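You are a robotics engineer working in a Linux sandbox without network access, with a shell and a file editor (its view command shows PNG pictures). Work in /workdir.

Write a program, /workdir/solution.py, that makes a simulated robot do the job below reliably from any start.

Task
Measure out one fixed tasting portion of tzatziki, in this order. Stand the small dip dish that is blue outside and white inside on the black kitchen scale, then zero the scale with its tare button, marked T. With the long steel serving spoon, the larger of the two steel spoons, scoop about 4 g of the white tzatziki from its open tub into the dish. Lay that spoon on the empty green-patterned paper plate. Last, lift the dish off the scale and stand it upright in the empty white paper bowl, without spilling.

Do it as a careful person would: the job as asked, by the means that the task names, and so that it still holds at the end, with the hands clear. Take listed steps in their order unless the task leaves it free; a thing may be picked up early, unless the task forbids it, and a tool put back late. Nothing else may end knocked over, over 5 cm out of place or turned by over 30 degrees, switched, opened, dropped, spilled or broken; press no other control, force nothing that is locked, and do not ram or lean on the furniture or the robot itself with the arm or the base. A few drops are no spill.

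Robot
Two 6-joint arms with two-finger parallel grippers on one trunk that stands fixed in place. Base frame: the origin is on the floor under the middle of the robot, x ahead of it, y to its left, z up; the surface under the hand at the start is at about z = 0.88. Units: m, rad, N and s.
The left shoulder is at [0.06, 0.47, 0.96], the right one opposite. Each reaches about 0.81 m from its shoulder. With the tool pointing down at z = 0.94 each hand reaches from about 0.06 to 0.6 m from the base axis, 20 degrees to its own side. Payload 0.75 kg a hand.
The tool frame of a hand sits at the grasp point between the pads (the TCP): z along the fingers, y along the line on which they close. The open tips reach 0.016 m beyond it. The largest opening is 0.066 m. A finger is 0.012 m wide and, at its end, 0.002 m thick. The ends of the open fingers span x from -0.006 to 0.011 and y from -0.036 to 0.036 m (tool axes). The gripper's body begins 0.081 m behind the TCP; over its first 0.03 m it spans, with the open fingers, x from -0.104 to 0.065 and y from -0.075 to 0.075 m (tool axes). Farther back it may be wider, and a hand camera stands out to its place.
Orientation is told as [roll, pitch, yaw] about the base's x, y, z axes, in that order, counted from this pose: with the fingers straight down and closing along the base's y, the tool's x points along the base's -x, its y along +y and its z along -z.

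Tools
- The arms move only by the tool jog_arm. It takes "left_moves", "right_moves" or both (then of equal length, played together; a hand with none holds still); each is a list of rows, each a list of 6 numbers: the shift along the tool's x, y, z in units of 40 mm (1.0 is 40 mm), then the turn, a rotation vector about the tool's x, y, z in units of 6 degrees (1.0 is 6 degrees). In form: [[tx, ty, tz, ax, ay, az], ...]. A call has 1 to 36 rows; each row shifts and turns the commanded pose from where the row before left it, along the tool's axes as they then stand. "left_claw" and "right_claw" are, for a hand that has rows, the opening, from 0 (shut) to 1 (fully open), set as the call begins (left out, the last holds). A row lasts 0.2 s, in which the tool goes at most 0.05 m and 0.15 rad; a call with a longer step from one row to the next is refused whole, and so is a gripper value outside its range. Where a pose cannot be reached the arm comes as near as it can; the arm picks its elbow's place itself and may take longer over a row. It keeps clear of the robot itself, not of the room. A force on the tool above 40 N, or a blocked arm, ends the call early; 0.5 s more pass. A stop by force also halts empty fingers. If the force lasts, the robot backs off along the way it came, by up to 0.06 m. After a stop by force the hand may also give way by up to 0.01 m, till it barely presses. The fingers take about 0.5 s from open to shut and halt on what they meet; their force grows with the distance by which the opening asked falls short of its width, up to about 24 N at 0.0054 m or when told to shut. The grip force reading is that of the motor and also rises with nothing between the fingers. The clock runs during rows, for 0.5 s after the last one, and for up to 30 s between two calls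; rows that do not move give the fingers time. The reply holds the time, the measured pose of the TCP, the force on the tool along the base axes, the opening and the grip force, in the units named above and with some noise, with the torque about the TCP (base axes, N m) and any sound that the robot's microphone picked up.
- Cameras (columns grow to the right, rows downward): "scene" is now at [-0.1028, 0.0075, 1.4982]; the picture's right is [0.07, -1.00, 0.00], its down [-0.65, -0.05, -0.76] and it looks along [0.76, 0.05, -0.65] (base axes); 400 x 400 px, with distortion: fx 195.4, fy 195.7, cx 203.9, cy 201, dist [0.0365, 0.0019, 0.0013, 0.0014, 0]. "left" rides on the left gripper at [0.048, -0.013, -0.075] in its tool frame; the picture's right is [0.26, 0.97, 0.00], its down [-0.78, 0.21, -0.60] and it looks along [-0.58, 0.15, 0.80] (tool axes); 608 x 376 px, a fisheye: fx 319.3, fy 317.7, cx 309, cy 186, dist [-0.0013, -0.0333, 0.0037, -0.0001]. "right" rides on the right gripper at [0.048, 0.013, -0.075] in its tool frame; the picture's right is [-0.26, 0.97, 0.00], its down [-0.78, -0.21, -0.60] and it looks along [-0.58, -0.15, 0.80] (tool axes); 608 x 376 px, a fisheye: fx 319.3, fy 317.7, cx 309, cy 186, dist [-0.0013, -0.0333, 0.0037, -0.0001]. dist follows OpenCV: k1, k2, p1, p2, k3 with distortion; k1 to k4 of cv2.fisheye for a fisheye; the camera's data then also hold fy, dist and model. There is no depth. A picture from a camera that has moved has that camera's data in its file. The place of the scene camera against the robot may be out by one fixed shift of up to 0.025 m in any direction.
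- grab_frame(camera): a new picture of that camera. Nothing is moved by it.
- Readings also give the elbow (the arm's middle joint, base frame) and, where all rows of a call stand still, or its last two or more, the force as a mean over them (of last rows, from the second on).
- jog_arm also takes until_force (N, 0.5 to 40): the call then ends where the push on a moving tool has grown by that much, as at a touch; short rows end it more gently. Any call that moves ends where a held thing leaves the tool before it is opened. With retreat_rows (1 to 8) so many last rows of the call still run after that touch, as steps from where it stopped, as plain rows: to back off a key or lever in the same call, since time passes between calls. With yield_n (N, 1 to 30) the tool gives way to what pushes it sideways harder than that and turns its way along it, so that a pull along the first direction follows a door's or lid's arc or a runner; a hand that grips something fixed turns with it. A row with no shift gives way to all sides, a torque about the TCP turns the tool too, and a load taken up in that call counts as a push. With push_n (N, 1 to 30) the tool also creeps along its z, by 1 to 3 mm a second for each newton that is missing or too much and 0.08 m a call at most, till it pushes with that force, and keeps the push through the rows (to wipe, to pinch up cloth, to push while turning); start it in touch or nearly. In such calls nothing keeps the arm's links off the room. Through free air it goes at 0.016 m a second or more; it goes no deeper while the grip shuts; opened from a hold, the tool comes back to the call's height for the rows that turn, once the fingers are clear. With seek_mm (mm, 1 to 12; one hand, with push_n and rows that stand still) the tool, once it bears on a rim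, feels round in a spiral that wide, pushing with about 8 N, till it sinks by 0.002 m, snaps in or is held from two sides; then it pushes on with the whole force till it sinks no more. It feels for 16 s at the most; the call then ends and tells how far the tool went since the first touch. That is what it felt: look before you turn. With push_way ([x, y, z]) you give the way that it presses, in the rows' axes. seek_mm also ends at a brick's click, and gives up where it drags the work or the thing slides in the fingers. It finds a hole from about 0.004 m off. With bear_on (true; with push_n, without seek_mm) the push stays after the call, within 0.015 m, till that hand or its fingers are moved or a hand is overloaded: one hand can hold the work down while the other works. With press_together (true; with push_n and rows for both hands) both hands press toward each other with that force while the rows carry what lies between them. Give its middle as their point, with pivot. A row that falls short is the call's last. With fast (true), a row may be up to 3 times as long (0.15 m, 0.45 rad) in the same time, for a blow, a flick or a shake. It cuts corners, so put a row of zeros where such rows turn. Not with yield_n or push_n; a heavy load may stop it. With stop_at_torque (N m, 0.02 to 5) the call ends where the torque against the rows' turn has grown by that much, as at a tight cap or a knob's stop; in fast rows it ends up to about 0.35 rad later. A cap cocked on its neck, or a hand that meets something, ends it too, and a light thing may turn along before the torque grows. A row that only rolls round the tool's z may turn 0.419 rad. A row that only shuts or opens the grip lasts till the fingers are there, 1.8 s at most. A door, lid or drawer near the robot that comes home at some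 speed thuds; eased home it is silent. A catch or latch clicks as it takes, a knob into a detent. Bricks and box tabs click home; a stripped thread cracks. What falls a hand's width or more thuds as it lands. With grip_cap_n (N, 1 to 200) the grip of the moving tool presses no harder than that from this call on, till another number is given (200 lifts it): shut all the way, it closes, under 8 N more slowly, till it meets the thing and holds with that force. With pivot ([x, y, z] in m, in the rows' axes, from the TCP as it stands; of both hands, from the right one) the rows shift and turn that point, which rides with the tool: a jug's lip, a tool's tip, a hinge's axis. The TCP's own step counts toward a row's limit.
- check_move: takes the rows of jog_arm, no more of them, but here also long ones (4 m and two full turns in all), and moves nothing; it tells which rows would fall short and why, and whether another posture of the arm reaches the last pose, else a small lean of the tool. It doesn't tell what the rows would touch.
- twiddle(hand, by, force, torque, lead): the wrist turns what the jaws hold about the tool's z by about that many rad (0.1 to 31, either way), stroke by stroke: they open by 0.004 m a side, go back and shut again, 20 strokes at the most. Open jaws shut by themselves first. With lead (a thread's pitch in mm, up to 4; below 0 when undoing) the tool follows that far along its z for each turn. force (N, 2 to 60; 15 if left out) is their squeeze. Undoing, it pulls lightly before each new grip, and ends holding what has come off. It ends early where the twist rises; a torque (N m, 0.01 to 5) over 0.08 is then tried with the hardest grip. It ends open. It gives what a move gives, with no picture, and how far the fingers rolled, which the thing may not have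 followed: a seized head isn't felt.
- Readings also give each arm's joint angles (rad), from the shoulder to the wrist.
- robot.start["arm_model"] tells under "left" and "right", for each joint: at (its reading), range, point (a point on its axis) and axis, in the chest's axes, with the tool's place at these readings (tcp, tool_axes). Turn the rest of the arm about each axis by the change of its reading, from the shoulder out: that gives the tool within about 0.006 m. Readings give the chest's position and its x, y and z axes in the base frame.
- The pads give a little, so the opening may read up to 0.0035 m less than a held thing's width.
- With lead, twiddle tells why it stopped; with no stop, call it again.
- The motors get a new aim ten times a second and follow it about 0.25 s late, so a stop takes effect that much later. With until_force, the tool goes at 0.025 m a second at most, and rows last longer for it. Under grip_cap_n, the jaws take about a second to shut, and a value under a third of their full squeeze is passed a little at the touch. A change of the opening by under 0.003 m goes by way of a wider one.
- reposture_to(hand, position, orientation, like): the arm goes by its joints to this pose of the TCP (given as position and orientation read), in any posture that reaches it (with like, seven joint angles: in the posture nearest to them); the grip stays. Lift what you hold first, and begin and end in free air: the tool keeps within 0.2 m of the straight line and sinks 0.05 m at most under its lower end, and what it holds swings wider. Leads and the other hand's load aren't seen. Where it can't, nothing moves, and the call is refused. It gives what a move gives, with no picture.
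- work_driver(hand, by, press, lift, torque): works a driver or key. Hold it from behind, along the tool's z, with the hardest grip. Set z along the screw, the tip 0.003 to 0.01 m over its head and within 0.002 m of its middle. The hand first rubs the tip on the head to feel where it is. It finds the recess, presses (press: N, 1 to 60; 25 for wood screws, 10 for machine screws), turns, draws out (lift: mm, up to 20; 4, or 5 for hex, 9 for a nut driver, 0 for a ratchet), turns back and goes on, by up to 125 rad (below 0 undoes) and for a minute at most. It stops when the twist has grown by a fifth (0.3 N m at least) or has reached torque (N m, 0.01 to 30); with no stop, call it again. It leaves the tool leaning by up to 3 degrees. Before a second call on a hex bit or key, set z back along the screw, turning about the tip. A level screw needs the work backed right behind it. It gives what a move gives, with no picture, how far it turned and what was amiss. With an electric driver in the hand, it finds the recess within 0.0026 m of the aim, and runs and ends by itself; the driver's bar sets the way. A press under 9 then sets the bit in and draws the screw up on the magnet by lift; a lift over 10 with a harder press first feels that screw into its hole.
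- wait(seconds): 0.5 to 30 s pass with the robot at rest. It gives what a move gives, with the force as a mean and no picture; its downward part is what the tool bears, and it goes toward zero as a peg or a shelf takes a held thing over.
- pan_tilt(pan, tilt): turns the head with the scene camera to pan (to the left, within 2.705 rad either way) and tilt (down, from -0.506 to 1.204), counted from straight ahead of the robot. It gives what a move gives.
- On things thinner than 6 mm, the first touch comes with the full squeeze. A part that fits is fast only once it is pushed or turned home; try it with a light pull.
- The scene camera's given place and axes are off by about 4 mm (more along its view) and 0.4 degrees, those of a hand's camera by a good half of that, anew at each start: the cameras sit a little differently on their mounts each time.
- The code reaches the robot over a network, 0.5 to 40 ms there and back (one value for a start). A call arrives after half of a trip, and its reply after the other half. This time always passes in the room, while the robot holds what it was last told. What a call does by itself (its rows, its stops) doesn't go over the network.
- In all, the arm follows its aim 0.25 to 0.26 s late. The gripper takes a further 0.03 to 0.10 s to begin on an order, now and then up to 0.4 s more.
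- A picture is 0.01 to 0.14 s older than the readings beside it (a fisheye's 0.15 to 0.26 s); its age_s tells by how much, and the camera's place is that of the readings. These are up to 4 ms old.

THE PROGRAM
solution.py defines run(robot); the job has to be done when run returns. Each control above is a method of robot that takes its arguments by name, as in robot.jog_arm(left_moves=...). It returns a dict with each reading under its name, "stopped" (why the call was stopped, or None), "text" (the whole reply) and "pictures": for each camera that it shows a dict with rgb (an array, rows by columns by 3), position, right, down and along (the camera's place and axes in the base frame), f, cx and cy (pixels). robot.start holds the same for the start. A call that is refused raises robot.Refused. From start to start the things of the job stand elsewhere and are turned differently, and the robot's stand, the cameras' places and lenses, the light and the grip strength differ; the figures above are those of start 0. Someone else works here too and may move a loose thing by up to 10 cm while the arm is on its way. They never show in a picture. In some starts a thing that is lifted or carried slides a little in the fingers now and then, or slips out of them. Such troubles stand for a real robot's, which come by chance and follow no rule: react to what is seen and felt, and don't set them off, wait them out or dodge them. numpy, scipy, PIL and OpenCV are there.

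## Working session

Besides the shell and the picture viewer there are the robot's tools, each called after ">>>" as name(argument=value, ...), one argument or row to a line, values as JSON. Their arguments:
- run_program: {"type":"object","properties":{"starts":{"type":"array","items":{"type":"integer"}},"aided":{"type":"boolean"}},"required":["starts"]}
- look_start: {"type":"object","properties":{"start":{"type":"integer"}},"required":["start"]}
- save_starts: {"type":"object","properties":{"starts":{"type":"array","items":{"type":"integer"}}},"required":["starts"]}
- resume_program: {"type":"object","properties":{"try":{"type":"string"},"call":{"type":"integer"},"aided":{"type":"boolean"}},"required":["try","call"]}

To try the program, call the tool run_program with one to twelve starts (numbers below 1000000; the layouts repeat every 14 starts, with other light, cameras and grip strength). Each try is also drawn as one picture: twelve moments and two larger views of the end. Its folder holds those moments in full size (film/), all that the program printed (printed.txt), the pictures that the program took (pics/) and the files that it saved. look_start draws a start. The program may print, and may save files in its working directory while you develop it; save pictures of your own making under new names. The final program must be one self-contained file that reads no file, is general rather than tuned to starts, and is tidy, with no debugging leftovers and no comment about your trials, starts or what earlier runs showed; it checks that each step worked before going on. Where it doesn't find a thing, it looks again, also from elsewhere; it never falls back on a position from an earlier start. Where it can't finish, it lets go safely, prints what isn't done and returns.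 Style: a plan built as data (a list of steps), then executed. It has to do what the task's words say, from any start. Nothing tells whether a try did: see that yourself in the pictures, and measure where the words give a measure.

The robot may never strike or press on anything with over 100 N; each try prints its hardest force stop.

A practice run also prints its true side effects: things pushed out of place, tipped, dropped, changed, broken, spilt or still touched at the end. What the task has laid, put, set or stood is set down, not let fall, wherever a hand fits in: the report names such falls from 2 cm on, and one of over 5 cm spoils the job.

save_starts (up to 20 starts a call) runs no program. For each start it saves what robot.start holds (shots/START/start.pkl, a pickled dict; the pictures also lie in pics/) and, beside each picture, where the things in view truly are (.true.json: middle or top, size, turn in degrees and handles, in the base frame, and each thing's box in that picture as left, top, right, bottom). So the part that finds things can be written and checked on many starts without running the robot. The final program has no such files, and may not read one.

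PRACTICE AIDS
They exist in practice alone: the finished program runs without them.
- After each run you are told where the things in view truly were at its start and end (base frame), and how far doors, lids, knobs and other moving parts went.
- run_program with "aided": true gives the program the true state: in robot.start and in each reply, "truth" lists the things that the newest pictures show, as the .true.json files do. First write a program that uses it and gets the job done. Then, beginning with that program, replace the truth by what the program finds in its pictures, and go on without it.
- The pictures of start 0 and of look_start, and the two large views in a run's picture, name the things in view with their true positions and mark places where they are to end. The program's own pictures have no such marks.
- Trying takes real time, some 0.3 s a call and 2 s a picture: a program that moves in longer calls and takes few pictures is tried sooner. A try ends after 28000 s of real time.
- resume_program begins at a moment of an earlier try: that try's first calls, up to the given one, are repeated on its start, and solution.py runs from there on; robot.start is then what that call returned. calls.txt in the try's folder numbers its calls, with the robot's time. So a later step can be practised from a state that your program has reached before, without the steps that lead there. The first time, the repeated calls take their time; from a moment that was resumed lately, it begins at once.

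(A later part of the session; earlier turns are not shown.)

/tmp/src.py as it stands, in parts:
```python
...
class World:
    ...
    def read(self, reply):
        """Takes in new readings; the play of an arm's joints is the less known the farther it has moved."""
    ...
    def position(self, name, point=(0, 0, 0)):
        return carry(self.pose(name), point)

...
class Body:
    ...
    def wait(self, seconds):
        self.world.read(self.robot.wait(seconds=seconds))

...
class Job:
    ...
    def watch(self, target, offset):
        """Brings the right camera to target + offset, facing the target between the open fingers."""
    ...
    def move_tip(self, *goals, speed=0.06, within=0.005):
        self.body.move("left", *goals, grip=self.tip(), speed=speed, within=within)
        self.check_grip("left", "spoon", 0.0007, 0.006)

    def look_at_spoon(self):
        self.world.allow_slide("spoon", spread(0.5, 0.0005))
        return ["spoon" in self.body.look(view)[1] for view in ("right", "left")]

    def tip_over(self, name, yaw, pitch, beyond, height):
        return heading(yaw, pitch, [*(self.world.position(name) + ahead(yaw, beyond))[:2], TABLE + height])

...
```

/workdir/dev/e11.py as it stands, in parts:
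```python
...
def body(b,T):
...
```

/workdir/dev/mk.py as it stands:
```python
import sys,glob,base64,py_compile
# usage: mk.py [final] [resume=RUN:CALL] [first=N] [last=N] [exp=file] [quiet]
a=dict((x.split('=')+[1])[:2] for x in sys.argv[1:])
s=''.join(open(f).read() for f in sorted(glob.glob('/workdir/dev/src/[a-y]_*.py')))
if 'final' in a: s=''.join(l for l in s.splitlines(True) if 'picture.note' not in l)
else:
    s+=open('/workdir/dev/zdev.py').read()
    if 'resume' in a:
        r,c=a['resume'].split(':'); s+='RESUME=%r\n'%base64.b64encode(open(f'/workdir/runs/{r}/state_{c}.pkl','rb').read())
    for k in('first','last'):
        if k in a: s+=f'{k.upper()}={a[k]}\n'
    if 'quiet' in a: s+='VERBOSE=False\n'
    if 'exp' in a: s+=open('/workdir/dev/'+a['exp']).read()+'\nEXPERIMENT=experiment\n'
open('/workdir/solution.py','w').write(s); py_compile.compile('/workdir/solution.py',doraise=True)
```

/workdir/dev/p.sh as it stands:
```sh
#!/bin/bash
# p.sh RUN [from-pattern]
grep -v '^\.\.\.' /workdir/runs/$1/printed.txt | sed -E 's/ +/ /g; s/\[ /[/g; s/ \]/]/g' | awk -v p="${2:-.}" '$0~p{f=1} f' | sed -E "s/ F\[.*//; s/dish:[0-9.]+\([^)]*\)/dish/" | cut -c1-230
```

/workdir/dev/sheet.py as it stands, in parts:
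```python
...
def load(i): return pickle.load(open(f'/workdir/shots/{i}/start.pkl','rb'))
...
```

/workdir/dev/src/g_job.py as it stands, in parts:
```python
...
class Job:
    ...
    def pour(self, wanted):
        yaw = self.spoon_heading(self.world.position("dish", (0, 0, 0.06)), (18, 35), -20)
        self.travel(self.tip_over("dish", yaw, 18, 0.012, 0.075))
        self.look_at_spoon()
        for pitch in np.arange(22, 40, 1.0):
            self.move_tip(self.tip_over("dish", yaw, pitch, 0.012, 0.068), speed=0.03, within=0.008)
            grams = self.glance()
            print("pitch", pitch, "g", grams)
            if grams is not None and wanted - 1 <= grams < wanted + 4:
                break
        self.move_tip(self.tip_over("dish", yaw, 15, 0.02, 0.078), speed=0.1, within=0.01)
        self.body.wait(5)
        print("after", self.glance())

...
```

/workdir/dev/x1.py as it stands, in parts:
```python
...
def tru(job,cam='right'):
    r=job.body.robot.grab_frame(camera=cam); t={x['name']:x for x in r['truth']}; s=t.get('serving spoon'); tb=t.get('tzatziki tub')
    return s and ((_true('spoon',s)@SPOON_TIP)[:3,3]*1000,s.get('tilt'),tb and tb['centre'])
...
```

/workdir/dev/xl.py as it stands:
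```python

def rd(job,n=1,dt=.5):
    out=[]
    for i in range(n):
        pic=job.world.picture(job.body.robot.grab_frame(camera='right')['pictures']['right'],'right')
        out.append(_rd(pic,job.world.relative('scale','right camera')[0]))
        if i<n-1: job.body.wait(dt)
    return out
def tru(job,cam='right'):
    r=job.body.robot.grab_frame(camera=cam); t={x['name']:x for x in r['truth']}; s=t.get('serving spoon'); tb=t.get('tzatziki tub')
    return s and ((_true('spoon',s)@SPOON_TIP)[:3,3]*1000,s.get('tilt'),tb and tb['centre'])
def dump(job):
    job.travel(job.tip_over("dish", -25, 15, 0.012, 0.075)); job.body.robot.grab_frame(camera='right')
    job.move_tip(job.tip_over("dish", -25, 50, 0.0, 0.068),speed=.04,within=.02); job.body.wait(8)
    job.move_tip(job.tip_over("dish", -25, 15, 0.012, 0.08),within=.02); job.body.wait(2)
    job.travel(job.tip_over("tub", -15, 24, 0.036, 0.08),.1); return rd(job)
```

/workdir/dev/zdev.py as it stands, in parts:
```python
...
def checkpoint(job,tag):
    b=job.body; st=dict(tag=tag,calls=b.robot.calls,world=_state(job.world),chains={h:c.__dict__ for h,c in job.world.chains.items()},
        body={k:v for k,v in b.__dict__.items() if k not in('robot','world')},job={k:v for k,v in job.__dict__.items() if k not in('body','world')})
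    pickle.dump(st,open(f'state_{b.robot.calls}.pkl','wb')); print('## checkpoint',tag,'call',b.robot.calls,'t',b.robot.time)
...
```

```bash
cd /workdir/runs; ls 007_start0/pics | grep png | tr '\n' ' '; grep -v '^\.\.\.' 007_start0/printed.txt | cut -c1-170 | grep -E "TRUTH|^left" | tail -42; tail -5 007_start0/calls.txt; head -100 011_start0/calls.txt | tail -3; ls 011_start0/pics | head -4
```

```text
081_scene.png 086_right.png 090_right.png 096_right.png 102_right.png 108_right.png 113_right.png 116_right.png 119_right.png 123_right.png 124_left.png    TRUTH {'name': 'serving spoon', 'centre': [0.361, 0.133, 0.986], 'yaw': 2.0, 'tilt': 12, 'foot_top_z': [0.948, 1.024], 'handles': [[0.324, 0.132, 0.993]]}
left t 86.7 to [0.438 0.111 1.022] err mm [-3.7  2.2  8.3] deg [-0.6 -0.  -0.3] F [-11.4, 9.1, -1.7] w 0.012 24.0
left t 87.6 to [0.441 0.109 1.015] err mm [-3.1  2.3  9.1] deg [-1.   0.  -0.3] F [-9.5, 8.3, -1.8] w 0.012 23.6
   TRUTH {'name': 'serving spoon', 'centre': [0.469, 0.09, 1.005], 'yaw': -44.0, 'tilt': 11, 'foot_top_z': [0.968, 1.042], 'handles': [[0.443, 0.116, 1.012]]}
left t 88.8 to [0.448 0.102 1.024] err mm [-3.7  0.8  8.6] deg [-1.1 -0.4 -0.5] F [-13.7, 11.6, -5.9] w 0.012 23.8
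left t 89.7 to [0.451 0.102 1.017] err mm [-2.4  2.4  6.9] deg [-1.  -0.2  0. ] F [-11.5, 11.7, -4.7] w 0.012 23.7
left t 90.6 to [0.45  0.1   1.017] err mm [-1.7  2.6  7.8] deg [-0.9 -0.2  0.1] F [-11.0, 12.3, -6.2] w 0.012 24.6
   TRUTH {'name': 'serving spoon', 'centre': [0.475, 0.085, 0.997], 'yaw': -45.0, 'tilt': 26, 'foot_top_z': [0.929, 1.065], 'handles': [[0.451, 0.109, 1.013]]}
left t 92.0 to [0.448 0.102 1.004] err mm [ 0.9  0.  12.6] deg [-1.  -0.8  0.4] F [3.3, -2.9, 6.3] w 0.012 24.7
left t 93.3 to [0.447 0.102 0.993] err mm [-0.1 -0.2 14. ] deg [-1.3 -1.  -0. ] F [0.2, 1.5, 3.5] w 0.012 23.8
left t 94.3 to [0.448 0.102 0.99 ] err mm [-1.  -0.  15.7] deg [-1.8 -0.9  0.1] F [2.1, -2.0, 6.3] w 0.012 24.2
left t 95.2 to [0.449 0.102 0.988] err mm [-0.8  1.6 12.5] deg [-1.3 -0.9  0.2] F [-5.6, 5.5, -0.6] w 0.012 23.9
   TRUTH {'name': 'serving spoon', 'centre': [0.474, 0.086, 0.973], 'yaw': -45.0, 'tilt': 26, 'foot_top_z': [0.905, 1.042], 'handles': [[0.45, 0.11, 0.989]]}
   TRUTH {'name': 'tzatziki tub', 'centre': [0.544, 0.027, 0.914], 'yaw': -4.0, 'tilt': 0, 'foot_top_z': [0.88, 0.947]}
left t 96.4 to [0.448 0.102 0.998] err mm [ 0.5 -0.9  4. ] deg [-0.6 -0.3  0. ] F [8.6, -9.5, 3.9] w 0.012 23.4
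left t 97.3 to [0.448 0.103 0.994] err mm [ 0.9 -1.5  6.9] deg [-1.1 -0.5 -0.1] F [5.1, -6.1, 2.2] w 0.012 23.5
left t 98.3 to [0.447 0.104 0.991] err mm [-0.2 -0.9  8.6] deg [-1.2 -0.3 -0.2] F [1.9, -1.9, 0.8] w 0.012 24.4
left t 99.4 to [0.448 0.103 0.989] err mm [ 0.6  0.9 10.2] deg [-1.1 -0.5  0.2] F [1.7, -0.4, 3.7] w 0.012 23.3
   TRUTH {'name': 'serving spoon', 'centre': [0.475, 0.086, 0.972], 'yaw': -44.0, 'tilt': 26, 'foot_top_z': [0.904, 1.041], 'handles': [[0.451, 0.11, 0.988]]}
   TRUTH {'name': 'tzatziki tub', 'centre': [0.544, 0.027, 0.914], 'yaw': -4.0, 'tilt': 0, 'foot_top_z': [0.88, 0.947]}
left t 100.4 to [0.448 0.102 0.994] err mm [-0.4 -1.4  7.1] deg [-0.9 -0.2 -0.3] F [5.9, -8.2, 3.4] w 0.012 24.5
left t 101.5 to [0.448 0.103 0.988] err mm [ 0.2 -0.4 10.3] deg [-1.1 -0.5 -0.1] F [5.7, -3.9, 4.5] w 0.012 23.9
left t 102.4 to [0.448 0.103 0.984] err mm [ 0.7  0.2 13.8] deg [-1.4 -0.9  0. ] F [-0.1, 1.1, 2.6] w 0.012 23.8
left t 103.4 to [0.447 0.102 0.981] err mm [ 0.9  0.4 14.7] deg [-1.7 -1.   0.1] F [0.0, 1.4, 2.8] w 0.012 23.5
   TRUTH {'name': 'serving spoon', 'centre': [0.475, 0.085, 0.968], 'yaw': -45.0, 'tilt': 25, 'foot_top_z': [0.9, 1.036], 'handles': [[0.451, 0.109, 0.984]]}
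   TRUTH {'name': 'tzatziki tub', 'centre': [0.544, 0.027, 0.914], 'yaw': -4.0, 'tilt': 0, 'foot_top_z': [0.88, 0.947]}
left t 104.5 to [0.448 0.102 0.991] err mm [-0.2  0.5  4.3] deg [-0.3  0.1  0.2] F [4.4, -3.9, 1.7] w 0.012 23.8
left t 105.5 to [0.448 0.102 0.987] err mm [-0.1 -0.2  7.2] deg [-0.9 -0.4  0.1] F [7.0, -5.5, 4.1] w 0.012 23.7
left t 106.4 to [0.448 0.102 0.984] err mm [-0.9  0.   9. ] deg [-1.1 -0.4 -0.1] F [-1.6, 2.2, -1.5] w 0.012 24.5
left t 107.4 to [0.449 0.102 0.982] err mm [-1.6  0.1 10.8] deg [-1.4 -0.5 -0.2] F [-2.2, 1.2, 1.7] w 0.012 23.7
   TRUTH {'name': 'serving spoon', 'centre': [0.473, 0.084, 0.966], 'yaw': -45.0, 'tilt': 26, 'foot_top_z': [0.898, 1.034], 'handles': [[0.449, 0.108, 0.982]]}
   TRUTH {'name': 'tzatziki tub', 'centre': [0.544, 0.027, 0.914], 'yaw': -4.0, 'tilt': 0, 'foot_top_z': [0.88, 0.947]}
left t 112.5 to [0.443 0.107 0.996] err mm [ 0.  -2.5 -3.9] deg [-0.2  0.6 -0.3] F [12.8, -13.4, -0.9] w 0.012 24.1
left t 113.4 to [0.443 0.109 0.999] err mm [ 0.4 -2.5 -3.3] deg [-0.4  0.9 -0.3] F [10.0, -10.0, -3.6] w 0.012 24.4
   TRUTH {'name': 'serving spoon', 'centre': [0.472, 0.087, 0.971], 'yaw': -45.0, 'tilt': 20, 'foot_top_z': [0.915, 1.028], 'handles': [[0.447, 0.112, 0.984]]}
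left t 115.5 to [0.436 0.113 0.981] err mm [ 3.1 -1.4  3.5] deg [4.4 5.2 0.5] F [12.8, -9.7, -2.6] w 0.012 24.2
left t 116.8 to [0.434 0.114 0.978] err mm [ 5.7 -3.1  7.6] deg [7.8 8.9 0.9] F [12.9, -10.0, -2.6] w 0.012 24.1
   TRUTH {'name': 'serving spoon', 'centre': [0.47, 0.087, 0.969], 'yaw': -44.0, 'tilt': 8, 'foot_top_z': [0.939, 0.999], 'handles': [[0.443, 0.112, 0.974]]}
99 113.5 s grab_frame
100 115.5 s jog_arm
101 116.8 s jog_arm
102 116.8 s grab_frame
103 116.9 s grab_frame
98 113.4 s jog_arm
99 113.5 s grab_frame
100 115.4 s jog_arm
124_scene.json
124_scene.png
126_right.json
126_right.png
```

```bash
cd /workdir/runs; python3 - <<'E'
import cv2,glob,numpy as np
f=sorted(glob.glob('007_start0/pics/*right.png'))
ims=[cv2.resize(cv2.imread(x)[60:260,170:430],None,fx=2,fy=2,interpolation=cv2.INTER_CUBIC)[::-1,::-1] for x in f]
cv2.imwrite('/workdir/view/a.png',np.vstack([np.hstack(ims[i:i+3]) for i in(0,3,6)]))
E
```

```text
(no output)
```

View /workdir/view/a.png

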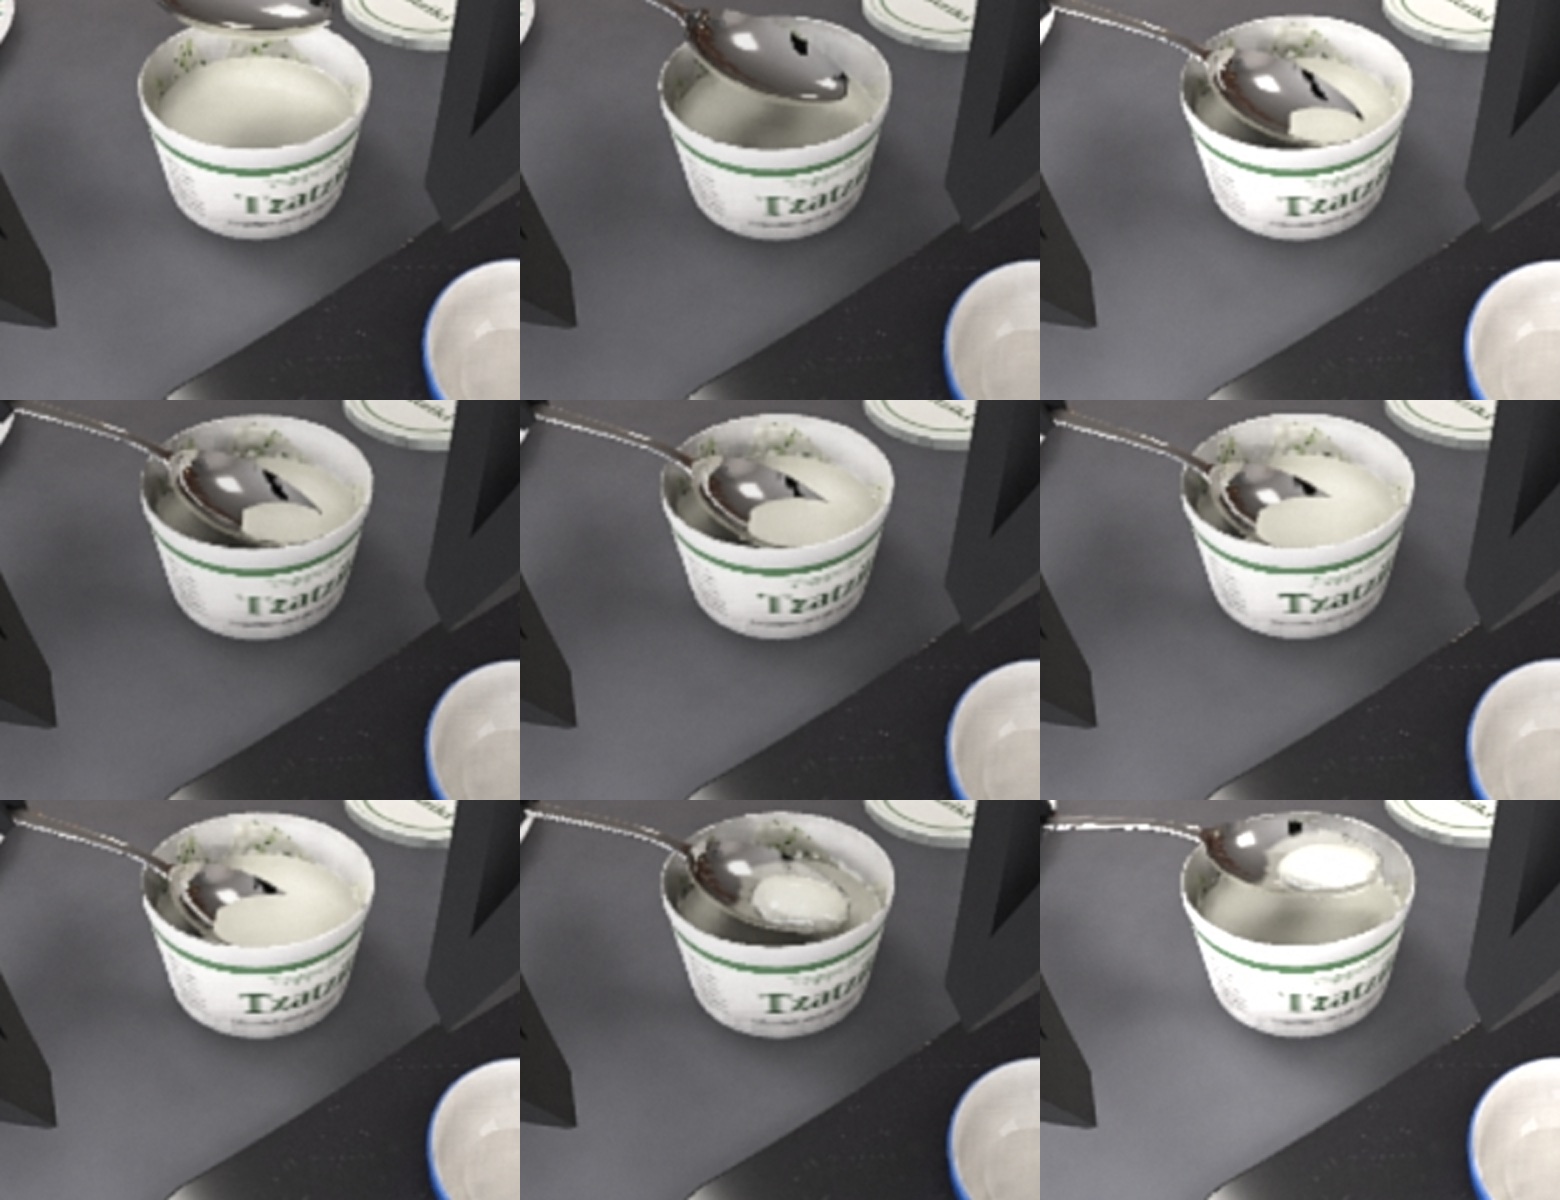

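```bash
cd /workdir/dev; python3 - <<'E'
import cv2,glob,numpy as np,pickle
L=pickle.load(open('/workdir/runs/026_start1/log.pkl','rb'))
f=sorted(glob.glob('/workdir/runs/026_start1/pics/*right.png')); print(len(f))
ims=[cv2.resize(cv2.imread(x)[140:330,200:440],None,fx=1.1,fy=1.1,interpolation=cv2.INTER_CUBIC)[::-1,::-1] for x in f]
ims=ims[3:38]
cv2.imwrite('/workdir/view/a.png',np.vstack([np.hstack(ims[i:i+7]) for i in range(0,35,7)]))
E
```

```text
38
```

View /workdir/view/a.png

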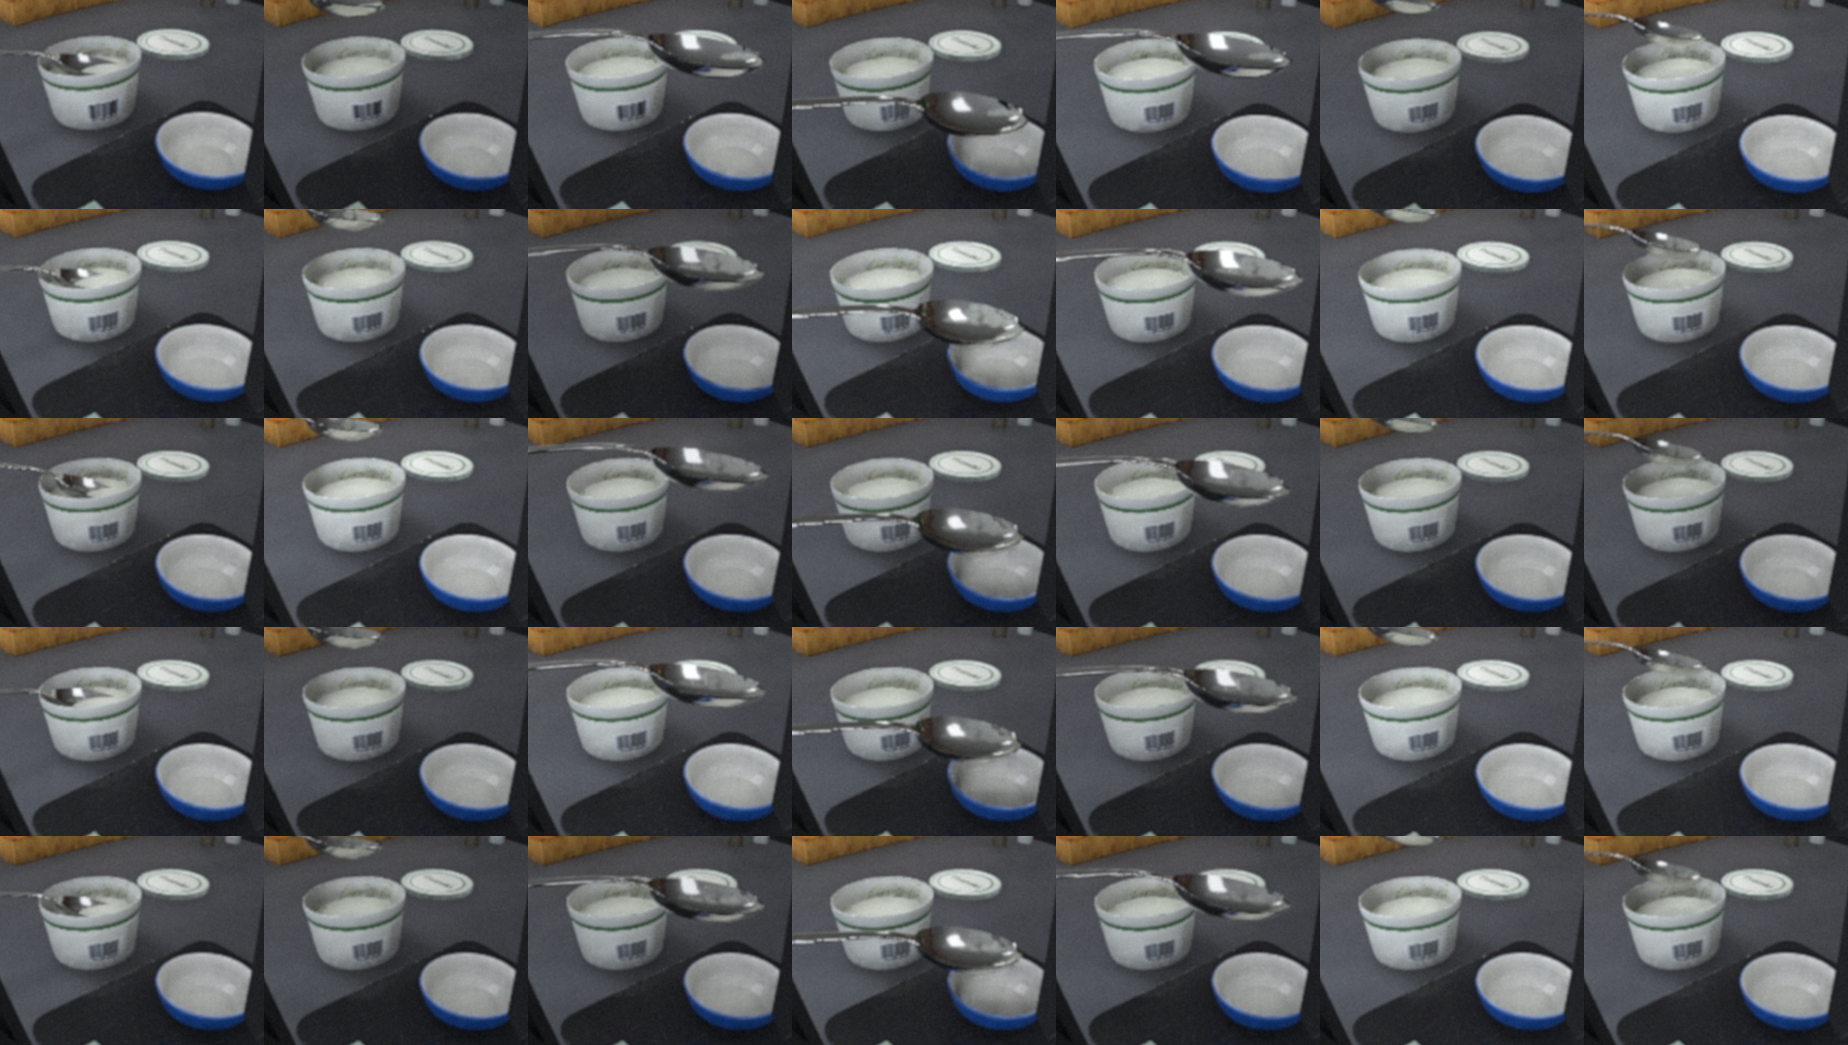

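```bash
cd /workdir/dev; python3 - <<'E'
p='src/g_job.py'; s=open(p).read()
s=s.replace("np.arange(22, 40, 1.0)","np.arange(22, 40, 2.0)")
open(p,'w').write(s)
E
python3 mk.py last=6 quiet
```

```text
(no output)
```

>>> run_program(
  starts=[0,1],
  aided=true,
)

```text
start 0: the program ran to its end; ended at 177 s after 138 calls; force stops 0; side effects: serving spoon is still touched; picture: runs/027_start0/film.png
truly, at the start (base frame, m): dip dish middle [0.316, -0.06, 0.895], turned 111.0 degrees; kitchen scale pan top [0.548, -0.15, 0.898], turned -90.0 degrees; kitchen scale tare button middle [0.444, -0.205, 0.899], slid to -0.0 (shut 0.0, open 0.002); serving spoon middle [0.365, 0.133, 0.89], turned 0.0 degrees; tzatziki tub middle [0.544, 0.027, 0.914], turned -4.0 degrees; paper plate middle [0.368, 0.309, 0.891], turned 1.0 degrees; paper bowl middle [0.36, -0.29, 0.901], turned -90.0 degrees; kitchen scale middle [0.53, -0.15, 0.889], turned -90.0 degrees
truly, at the end (base frame, m): dip dish middle [0.548, -0.153, 0.913], turned 117.0 degrees; kitchen scale pan top [0.548, -0.15, 0.898], turned -90.0 degrees; kitchen scale tare button middle [0.444, -0.205, 0.899], slid to -0.0 (shut 0.0, open 0.002); serving spoon middle [0.449, 0.072, 0.997], turned -24.0 degrees; tzatziki tub middle [0.544, 0.027, 0.914], turned -4.0 degrees; paper plate middle [0.368, 0.309, 0.891], turned 1.0 degrees; paper bowl middle [0.36, -0.29, 0.901], turned -90.0 degrees; kitchen scale middle [0.53, -0.15, 0.889], turned -90.0 degrees; tzatziki tub lid middle [0.75, 0.1, 0.885], turned -90.0 degrees
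truly, parts that move: kitchen scale tare button slides from 0 (shut) to 2 (open) mm: -0 at the start, -0 to 2 on the way, -0 at the end
)
  L51 c129 t153 right tub:0.80 dish:0.98([ 0.6  0.5 -0.6] tilt0/0) scale:0.83 spoon:0.85(tip[ 4.9 -2.7 -2.4] yaw-1.1 pitch15.5/15)
  display 0 (0 0.93, 8 0.86)
away 0
  L52 c130 t153 right tub:0.81 dish:0.96([ 0.6  0.5 -0.6] tilt0/0) scale:0.87 spoon:0.80(tip[ 6.  -1.9 -2.5] yaw-0.9 pitch15.5/15)
  L53 c131 t153 left tub:1.00 dish:1.00([ 0.7  0.5 -0.6] tilt0/0) [scale 0.4] spoon:0.77(tip[ 5.7 -2.5 -2.4] yaw-0.7 pitch15.5/15)
  L54 c138 t177 right tub:0.86 dish:1.00([ 0.7  0.5 -0.6] tilt0/0) scale:0.90 spoon:0.85(tip[ 7.6 -2.5 -1.3] yaw-0.5 pitch15.1/15)
  display 0 (0 0.94, 8 0.85)
final 0
...............................................................................................................................................................................................................................................................................................................................................................................................................................................................................................................................................................................................................................................................................................................................................................................................................................................................................................................................................................................................................................................................................................................................................................................................................................................................................................................................................................................................................................................................................................................................................................................................................................................................................................................................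.............................................................................................................................................................................................................................................

start 1: the program ran to its end; ended at 173 s after 135 calls; force stops 0; side effects: serving spoon is still touched; picture: runs/027_start1/film.png
truly, at the start (base frame, m): dip dish middle [0.302, -0.028, 0.895], turned 179.0 degrees; kitchen scale pan top [0.498, -0.15, 0.898], turned -90.0 degrees; kitchen scale tare button middle [0.394, -0.205, 0.899], slid to -0.0 (shut 0.0, open 0.002); serving spoon middle [0.315, 0.133, 0.89], turned 0.0 degrees; tzatziki tub middle [0.496, 0.02, 0.914], turned 97.0 degrees; paper plate middle [0.371, 0.425, 0.891], turned -17.0 degrees; paper bowl middle [0.31, -0.29, 0.901], turned -90.0 degrees; kitchen scale middle [0.48, -0.15, 0.889], turned -90.0 degrees
truly, at the end (base frame, m): dip dish middle [0.495, -0.151, 0.913], turned -179.0 degrees; kitchen scale pan top [0.498, -0.15, 0.898], turned -90.0 degrees; kitchen scale tare button middle [0.394, -0.205, 0.899], slid to -0.0 (shut 0.0, open 0.002); serving spoon middle [0.405, 0.066, 0.998], turned -25.0 degrees; tzatziki tub middle [0.496, 0.02, 0.914], turned 97.0 degrees; paper plate middle [0.371, 0.425, 0.891], turned -17.0 degrees; paper bowl middle [0.31, -0.29, 0.901], turned -90.0 degrees; kitchen scale middle [0.48, -0.15, 0.889], turned -90.0 degrees; tzatziki tub lid middle [0.7, 0.1, 0.885], turned -90.0 degrees
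truly, parts that move: kitchen scale tare button slides from 0 (shut) to 2 (open) mm: -0 at the start, -0 to 2 on the way, -0 at the end
.9/15)
  L51 c126 t150 right tub:0.81 dish:0.87([ 0.2  0.2 -0. ] tilt0/0) scale:0.72 spoon:0.69(tip[ 2.2 -2.  -1. ] yaw1.0 pitch15.2/15)
  display 0 (0 0.93, 8 0.85)
away 0
  L52 c127 t150 right tub:0.84 dish:0.90([ 0.1  0.2 -0. ] tilt0/0) scale:0.75 spoon:0.67(tip[ 2.1 -2.9 -0.4] yaw0.9 pitch15.1/15)
  L53 c128 t150 left tub:0.98 dish:1.00([ 0.1  0.2 -0. ] tilt0/0) [scale 0.4] spoon:0.83(tip[ 3.4 -0.  -1.4] yaw1.4 pitch15.3/15)
  L54 c135 t173 right tub:0.84 [dish 0.8]([0.1 0.2 0. ] tilt0/0) scale:0.62 spoon:0.70(tip[-0.9 -8.6 -1.2] yaw-0.6 pitch14.6/14)
  display 0 (0 0.94, 8 0.86)
final 0
...............................................................................................................................................................................................................................................................................................................................................................................................................................................................................................................................................................................................................................................................................................................................................................................................................................................................................................................................................................................................................................................................................................................................................................................................................................................................................................................................................................................................................................................................................................................................................................................................................................................................................................................................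.............................................................................................................................................................................................................................................
```

```bash
cd /workdir/dev; for s in 0 1; do ./p.sh 027_start$s "checkpoint scoop" | grep -v " left \| display" | sed -E 's/(plate|tub|scale|bowl):[0-9.]+//g; s/\[(plate|tub|scale|bowl|dish) [0-9.]+\]//g' | head -40; done
```

```text
## checkpoint scoop call 59 t 79.2
 L18 c60 t79 scene    dish  spoon:0.67(tip[-0.7 2.2 2.] yaw0.6 pitch12.3/13)
 L19 c62 t81 right  ([0.7 0.9 -0.6] tilt0/0) 
 L21 c66 t85 right  dish  spoon:0.86(tip[1.9 -6.2 -0.7] yaw-1.1 pitch29.9/30)
 L23 c70 t88 right  ([0.8 0.9 -0.6] tilt0/0)  spoon:0.75(tip[1.6 -4. -1.1] yaw-0.2 pitch29.5/29)
 L25 c73 t90 right  ([0.7 0.9 -0.6] tilt0/0)  spoon:0.86(tip[3.5 -2.9 0.6] yaw0.2 pitch30.0/30)
 L27 c77 t94 right  ([0.7 0.9 -0.6] tilt0/0)  spoon:0.65(tip[3.4 -4.9 -0.2] yaw-0.2 pitch30.3/30)
 L29 c82 t106 right  dish  spoon:0.75(tip[4.3 -6.3 -1.7] yaw-0.9 pitch17.9/17)
## checkpoint pour call 83 t 106.3
 L31 c85 t108 right  dish  spoon:0.70(tip[4.4 -8. -1.7] yaw-1.2 pitch17.7/17)
 L33 c88 t112 right  dish  spoon:0.81(tip[4.5 -3.5 -2.2] yaw-0.8 pitch18.1/17)
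 L35 c92 t115 right  dish  spoon:0.89(tip[5.5 1.1 -3.5] yaw0.5 pitch18.1/17)
 L37 c96 t118 right  ([0.7 0.6 -0.6] tilt0/0)  spoon:0.86(tip[4.8 0.2 -2.1] yaw0.1 pitch22.4/22)
pitch 22.0 g 0
 L38 c98 t120 right  dish  spoon:0.95(tip[6.2 2. -3.6] yaw0.3 pitch23.7/23)
pitch 24.0 g 0
 L39 c100 t122 right  ([0.7 0.5 -0.7] tilt0/0)  spoon:0.92(tip[5. 0.7 -3.1] yaw-0.2 pitch25.9/25)
pitch 26.0 g 0
 L40 c102 t123 right  dish  spoon:0.91(tip[4.5 1. -2.9] yaw0.1 pitch27.8/27)
pitch 28.0 g 0
 L41 c104 t125 right  dish  spoon:0.88(tip[4. 2.2 -4.1] yaw-0.0 pitch29.9/29)
pitch 30.0 g 0
 L42 c106 t126 right  dish  spoon:0.85(tip[4.4 0.8 -2.9] yaw0.1 pitch31.6/31)
pitch 32.0 g 0
 L43 c108 t128 right  dish  spoon:0.88(tip[4.6 0.2 -2.2] yaw-0.8 pitch34.2/34)
pitch 34.0 g 0
 L44 c110 t129 right  dish  spoon:0.88(tip[4.5 0.2 -3.7] yaw-0.4 pitch35.9/35)
pitch 36.0 g 0
 L45 c112 t131 right  dish  spoon:0.86(tip[5.2 2.3 -5.6] yaw-1.1 pitch38.0/37)
pitch 38.0 g 0
 L46 c115 t139 right  dish  spoon:0.93(tip[2.3 -1.4 -0.9] yaw-1.1 pitch15.3/15)
after 0
== give the rest back to the tub
## checkpoint empty_spoon call 115 t 138.8
 L47 c118 t142 right  dish  spoon:0.88(tip[3.8 0.7 -2.5] yaw-0.8 pitch15.7/15)
 L49 c122 t147 right  dish  spoon:0.84(tip[4.1 -6. -0.8] yaw-1.7 pitch15.0/15)
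 L51 c129 t153 right  dish  spoon:0.85(tip[4.9 -2.7 -2.4] yaw-1.1 pitch15.5/15)
away 0
 L52 c130 t153 right  dish  spoon:0.80(tip[6. -1.9 -2.5] yaw-0.9 pitch15.5/15)
 L54 c138 t177 right  dish  spoon:0.85(tip[7.6 -2.5 -1.3] yaw-0.5 pitch15.1/15)
## checkpoint scoop call 60 t 80.4
 L18 c61 t80 scene    dish  spoon:0.57(tip[0.7 7.3 -3.3] yaw0.8 pitch12.7/12)
 L19 c63 t82 right  dish 
 L21 c66 t85 right  dish  spoon:0.79(tip[1.2 6.2 3.5] yaw1.5 pitch29.7/30)
 L23 c70 t88 right  dish  spoon:0.63(tip[-1.1 4.5 -2.1] yaw1.0 pitch30.6/30)
 L25 c73 t90 right  dish  spoon:0.69(tip[-0.5 -0.2 2.7] yaw-0.2 pitch29.5/30)
 L27 c78 t96 right  dish  spoon:0.64(tip[-0.7 -1.9 -0.3] yaw-0.3 pitch30.2/30)
 L29 c83 t108 right  dish  spoon:0.74(tip[-0.4 -1.9 1.3] yaw-0.2 pitch17.8/18)
## checkpoint pour call 84 t 107.7
 L31 c86 t109 right  dish  spoon:0.73(tip[0.1 -3.2 -0.8] yaw-0.6 pitch18.3/18)
 L33 c89 t113 right  dish  spoon:0.75(tip[2.7 2. 0.7] yaw0.6 pitch17.9/18)
 L35 c93 t116 right  dish  spoon:0.87(tip[0.5 0.4 -1.5] yaw0.4 pitch17.7/17)
 L37 c97 t120 right  ([0.2 0.2 -0.1] tilt0/0)  spoon:0.92(tip[1.1 1.2 -1.4] yaw1.3 pitch21.9/21)
pitch 22.0 g 0
 L38 c99 t121 right  ([0.2 0.2 -0.1] tilt0/0)  spoon:0.83(tip[2. 1.8 -2.6] yaw1.2 pitch23.8/23)
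pitch 24.0 g 0
 L39 c101 t123 right  ([0.2 0.2 -0.1] tilt0/0)  spoon:0.85(tip[1.6 -1. -1.1] yaw0.7 pitch26.0/26)
pitch 26.0 g 0
 L40 c103 t124 right  ([0.2 0.2 -0.1] tilt0/0)  spoon:0.86(tip[1.3 0.2 -1.9] yaw1.0 pitch27.8/27)
pitch 28.0 g 0
 L41 c105 t126 right  dish  spoon:0.83(tip[2.1 1.2 1.2] yaw1.3 pitch30.0/30)
pitch 30.0 g 0
 L42 c107 t127 right  dish  spoon:0.83(tip[0.3 -0.6 -1.] yaw0.7 pitch31.9/31)
pitch 32.0 g 0
 L43 c109 t129 right  ([0.2 0.2 -0.1] tilt0/0)  spoon:0.85(tip[0.2 -0.1 -2.1] yaw1.2 pitch33.8/33)
pitch 34.0 g 0
 L44 c111 t130 right  ([0.2 0.2 -0.] tilt0/0)  spoon:0.83(tip[2.2 -0.5 0.2] yaw1.1 pitch36.1/36)
pitch 36.0 g 0
 L45 c113 t132 right  ([0.2 0.2 -0.] tilt0/0)  spoon:0.82(tip[3.1 0.3 -2.] yaw0.9 pitch38.1/38)
pitch 38.0 g 0
 L46 c116 t140 right  ([0.2 0.2 -0.] tilt0/0)  spoon:0.85(tip[2.2 0.6 -2.5] yaw1.2 pitch14.7/14)
after 0
== give the rest back to the tub
## checkpoint empty_spoon call 116 t 139.7
 L47 c119 t143 right  ([0.2 0.2 -0.] tilt0/0)  spoon:0.79(tip[3.1 0.9 -2.3] yaw0.8 pitch14.7/14)
 L49 c123 t148 right  dish  spoon:0.81(tip[1.3 -3.2 0.5] yaw0.4 pitch14.5/15)
 L51 c126 t150 right  dish  spoon:0.69(tip[2.2 -2. -1.] yaw1.0 pitch15.2/15)
away 0
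 L52 c127 t150 right  dish  spoon:0.67(tip[2.1 -2.9 -0.4] yaw0.9 pitch15.1/15)
 L54 c135 t173 right  ([0.1 0.2 0.] tilt0/0)  spoon:0.70(tip[-0.9 -8.6 -1.2] yaw-0.6 pitch14.6/14)
```

```bash
cd /workdir/dev; cat xl.py > x1.py; cat >> x1.py <<'E'
def experiment(job):
    T=lambda p,z,x=.034: job.tip_over("tub", -15, p, x, z)
    job.watch(job.world.position('tub',(0,0,.05)),np.array([-.06,-.14,.19])); job.look_at_spoon(); checkpoint(job,'watch')
    def snap(tag): print('SNAP',tag,job.body.robot.time,tru(job))
    for name,dwell,stop in [('A',17,1),('B',17,0),('C',1,1)]:
        job.move_tip(T(26,.06),speed=.03,within=.004); job.look_at_spoon()
        job.move_tip(T(26,.032),speed=.02,within=.01); job.body.wait(dwell); snap(name+' down')
        if stop:
            job.move_tip(T(20,.052),speed=.02,within=.02); snap('out'); job.body.wait(1); snap('out+1')
        else: snap('down'); snap('down')
        job.move_tip(T(18,.06),T(18,.09),speed=.025,within=.02); snap('up'); job.body.wait(3); snap('up+3')
        job.move_tip(T(55,.07,.01),speed=.04,within=.02); job.body.wait(8); snap('dumped'); job.move_tip(T(26,.08),within=.02)
E
python3 mk.py resume=026_start1:68 exp=x1.py quiet
cat > pics.py <<'E'
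import sys,cv2,glob,numpy as np
# pics.py RUN cam "indices" y0,y1,x0,x1 zoom cols
r,cam,idx,box,z,cols=sys.argv[1:7]; y0,y1,x0,x1=map(int,box.split(',')); z=float(z); cols=int(cols)
f=sorted(glob.glob(f'/workdir/runs/{r}/pics/*{cam}.png')); n=len(f); print(n); ims=[]
for i in eval(idx):
    im=cv2.resize(cv2.imread(f[i])[y0:y1,x0:x1],None,fx=z,fy=z,interpolation=cv2.INTER_CUBIC)
    if cam=='right': im=im[::-1,::-1].copy()
    cv2.putText(im,str(i),(3,16),0,.55,(0,255,255),2); ims.append(im)
while len(ims)%cols: ims.append(0*ims[0])
cv2.imwrite('/workdir/view/a.png',np.vstack([np.hstack(ims[i:i+cols]) for i in range(0,len(ims),cols)]))
E
```

```text
(no output)
```

>>> resume_program(
  try="026_start1",
  call=68,
  aided=true,
)

```text
start 1: the program ran to its end; ended at 85 s after 0 calls; force stops 0; side effects: serving spoon is still touched; picture: runs/028_start1/film.png
truly, at the start (base frame, m): dip dish middle [0.302, -0.028, 0.895], turned 179.0 degrees; kitchen scale pan top [0.498, -0.15, 0.898], turned -90.0 degrees; kitchen scale tare button middle [0.394, -0.205, 0.899], slid to -0.0 (shut 0.0, open 0.002); serving spoon middle [0.315, 0.133, 0.89], turned 0.0 degrees; tzatziki tub middle [0.496, 0.02, 0.914], turned 97.0 degrees; paper plate middle [0.371, 0.425, 0.891], turned -17.0 degrees; paper bowl middle [0.31, -0.29, 0.901], turned -90.0 degrees; kitchen scale middle [0.48, -0.15, 0.889], turned -90.0 degrees
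truly, at the end (base frame, m): dip dish middle [0.497, -0.15, 0.913], turned 179.0 degrees; kitchen scale pan top [0.498, -0.15, 0.898], turned -90.0 degrees; kitchen scale tare button middle [0.394, -0.205, 0.899], slid to -0.0 (shut 0.0, open 0.002); serving spoon middle [0.408, 0.044, 1.007], turned -15.0 degrees; tzatziki tub middle [0.496, 0.02, 0.914], turned 97.0 degrees; paper plate middle [0.371, 0.425, 0.891], turned -17.0 degrees; paper bowl middle [0.312, -0.32, 0.901], turned -89.0 degrees; kitchen scale middle [0.48, -0.15, 0.889], turned -90.0 degrees; tzatziki tub lid middle [0.7, 0.1, 0.885], turned -90.0 degrees
truly, parts that move: kitchen scale tare button slides from 0 (shut) to 2 (open) mm: -0 at the start, -0 to -0 on the way, -0 at the end
lf.body.move("right", camera, grip=mount)
    ~~~~~~~~~~~~~~^^^^^^^^^^^^^^^^^^^^^^^^^^^^^
  File "solution.py", line 1197, in move
    c=self.robot.calls; _move(self,hand,*goals,grip=grip,**k); m=twist_between(goals[-1],self.world.pose(hand)@grip); r=self.robot.last
                        ~~~~~^^^^^^^^^^^^^^^^^^^^^^^^^^^^^^^^
  File "solution.py", line 767, in move
    self.glide(hand, goals, grip, speed)
    ~~~~~~~~~~^^^^^^^^^^^^^^^^^^^^^^^^^^
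  File "solution.py", line 756, in glide
    raise Trouble(f"the {hand} arm can't reach there")
<run_path>.Trouble: the right arm can't reach there
............................................................................................................................................................................................................................................................................................................................................................................................................................................................................................................................................................................................................................................................................................................................................................................................................................................................................................................................................................................................................................................................................................................................................................................................................................................................................................................................................................................................................................................................................................................................................................................................................................................................................................................................................................................................................................................................................................................................................................................
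```

```bash
cd /workdir/dev; ./p.sh 028_start1 | grep -v "^ L"; python3 pics.py 028_start1 right "range(1,n)" 40,260,190,430 1.1 7
```

```text
Traceback (most recent call last):
 File "solution.py", line 1235, in run
 if EXPERIMENT: return EXPERIMENT(job)
 ~~~~~~~~~~^^^^^
 File "solution.py", line 1263, in experiment
 job.watch(job.world.position('tub',(0,0,.05)),np.array([-.06,-.14,.19])); job.look_at_spoon(); checkpoint(job,'watch')
 ~~~~~~~~~^^^^^^^^^^^^^^^^^^^^^^^^^^^^^^^^^^^^^^^^^^^^^^^^^^^^^^^^^^^^^^^
 File "solution.py", line 967, in watch
 self.body.move("right", camera, grip=mount)
 ~~~~~~~~~~~~~~^^^^^^^^^^^^^^^^^^^^^^^^^^^^^
 File "solution.py", line 1197, in move
 c=self.robot.calls; _move(self,hand,*goals,grip=grip,**k); m=twist_between(goals[-1],self.world.pose(hand)@grip); r=self.robot.last
 ~~~~~^^^^^^^^^^^^^^^^^^^^^^^^^^^^^^^^
 File "solution.py", line 767, in move
 self.glide(hand, goals, grip, speed)
 ~~~~~~~~~~^^^^^^^^^^^^^^^^^^^^^^^^^^
 File "solution.py", line 756, in glide
 raise Trouble(f"the {hand} arm can't reach there")
<run_path>.Trouble: the right arm can't reach there
0Traceback (most recent call last):
  File "/workdir/dev/pics.py", line 10, in <module>
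    cv2.imwrite('/workdir/view/a.png',np.vstack([np.hstack(ims[i:i+cols]) for i in range(0,len(ims),cols)]))
                                      ~~~~~~~~~^^^^^^^^^^^^^^^^^^^^^^^^^^^^^^^^^^^^^^^^^^^^^^^^^^^^^^^^^^^^
    return _nx.concatenate(arrs, 0, dtype=dtype, casting=casting)
           ~~~~~~~~~~~~~~~^^^^^^^^^^^^^^^^^^^^^^^^^^^^^^^^^^^^^^^
ValueError: need at least one array to concatenate
```

```bash
cd /workdir/dev; sed -i 's/\[-.06,-.14,.19\]/[-.13,-.17,.19]/' x1.py; python3 mk.py resume=026_start1:68 exp=x1.py quiet
```

```text
(no output)
```

>>> resume_program(
  try="026_start1",
  call=68,
  aided=true,
)

```text
start 1: the program ran to its end; ended at 220 s after 55 calls; force stops 0; side effects: serving spoon is still touched; serving spoon does not stay where it was left; picture: runs/029_start1/film.png
truly, at the start (base frame, m): dip dish middle [0.302, -0.028, 0.895], turned 179.0 degrees; kitchen scale pan top [0.498, -0.15, 0.898], turned -90.0 degrees; kitchen scale tare button middle [0.394, -0.205, 0.899], slid to -0.0 (shut 0.0, open 0.002); serving spoon middle [0.315, 0.133, 0.89], turned 0.0 degrees; tzatziki tub middle [0.496, 0.02, 0.914], turned 97.0 degrees; paper plate middle [0.371, 0.425, 0.891], turned -17.0 degrees; paper bowl middle [0.31, -0.29, 0.901], turned -90.0 degrees; kitchen scale middle [0.48, -0.15, 0.889], turned -90.0 degrees
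truly, at the end (base frame, m): dip dish middle [0.497, -0.15, 0.913], turned 179.0 degrees; kitchen scale pan top [0.498, -0.15, 0.898], turned -90.0 degrees; kitchen scale tare button middle [0.394, -0.205, 0.899], slid to -0.0 (shut 0.0, open 0.002); serving spoon middle [0.408, 0.04, 1.018], turned -16.0 degrees; tzatziki tub middle [0.496, 0.02, 0.914], turned 97.0 degrees; paper plate middle [0.371, 0.425, 0.891], turned -17.0 degrees; paper bowl middle [0.312, -0.32, 0.901], turned -89.0 degrees; kitchen scale middle [0.48, -0.15, 0.889], turned -90.0 degrees; tzatziki tub lid middle [0.7, 0.1, 0.885], turned -90.0 degrees
truly, parts that move: kitchen scale tare button slides from 0 (shut) to 2 (open) mm: -0 at the start, -0 to -0 on the way, -0 at the end
[ 0.1  0.3 -0.1] tilt0/0) spoon:0.79(tip[ 3.5  0.1 -2.6] yaw0.6 pitch25.3/25)
  L7 c108 t187 left tub:0.88 spoon:0.79(tip[ 4.3  0.9 -3.3] yaw0.5 pitch25.3/25)
SNAP C down 191.0 (array([525.1,   9.1, 913.4]), 26, [0.496, 0.02, 0.914])
SNAP out 193.6 (array([528.2,  15. , 933.6]), 20, [0.496, 0.02, 0.914])
SNAP out+1 195.2 (array([528.2,  14. , 932.6]), 20, [0.496, 0.02, 0.914])
SNAP up 197.9 (array([522.8,   8.5, 966. ]), 18, [0.496, 0.02, 0.914])
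SNAP up+3 201.5 (array([522.8,   8.5, 967. ]), 18, [0.496, 0.02, 0.914])
SNAP dumped 216.2 (array([502.6,  11.4, 958.8]), 54, [0.496, 0.02, 0.914])
............................................................................................................................................................................................................................................................................................................................................................................................................................................................................................................................................................................................................................................................................................................................................................................................................................................................................................................................................................................................................................................................................................................................................................................................................................................................................................................................................................................................................................................................................................................................................................................................................................................................................................................................................................................................................................................................................................................................................................................
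```

```bash
cd /workdir/dev; ./p.sh 029_start1 | grep -v "^ L"; python3 pics.py 029_start1 right "range(1,n)" 40,260,190,430 1.1 7
```

```text
## checkpoint watch call 71 t 86.6
SNAP A down 108.6 (array([526.9, 11.9, 912.6]), 25, [0.496, 0.02, 0.914])
SNAP out 111.2 (array([525. , 6.7, 931.6]), 20, [0.496, 0.02, 0.914])
SNAP out+1 112.7 (array([525. , 6.7, 930.6]), 20, [0.496, 0.02, 0.914])
SNAP up 115.5 (array([522.8, 9.5, 967.]), 18, [0.496, 0.02, 0.914])
SNAP up+3 119.1 (array([522.8, 8.5, 968.]), 18, [0.496, 0.02, 0.914])
SNAP dumped 133.8 (array([507.7, 16.3, 960.3]), 53, [0.496, 0.02, 0.914])
SNAP B down 159.2 (array([530.1, 11.1, 907.4]), 26, [0.496, 0.02, 0.914])
SNAP down 159.2 (array([530.1, 11.1, 907.4]), 26, [0.496, 0.02, 0.914])
SNAP down 159.2 (array([530.1, 11.1, 907.4]), 26, [0.496, 0.02, 0.914])
SNAP up 163.5 (array([524.8, 9.5, 964.]), 18, [0.496, 0.02, 0.914])
SNAP up+3 167.0 (array([524.8, 8.5, 966.]), 18, [0.496, 0.02, 0.914])
SNAP dumped 181.8 (array([507.8, 7.4, 961.3]), 53, [0.496, 0.02, 0.914])
SNAP C down 191.0 (array([525.1, 9.1, 913.4]), 26, [0.496, 0.02, 0.914])
SNAP out 193.6 (array([528.2, 15. , 933.6]), 20, [0.496, 0.02, 0.914])
SNAP out+1 195.2 (array([528.2, 14. , 932.6]), 20, [0.496, 0.02, 0.914])
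SNAP up 197.9 (array([522.8, 8.5, 966.]), 18, [0.496, 0.02, 0.914])
SNAP up+3 201.5 (array([522.8, 8.5, 967.]), 18, [0.496, 0.02, 0.914])
SNAP dumped 216.2 (array([502.6, 11.4, 958.8]), 54, [0.496, 0.02, 0.914])
22
```

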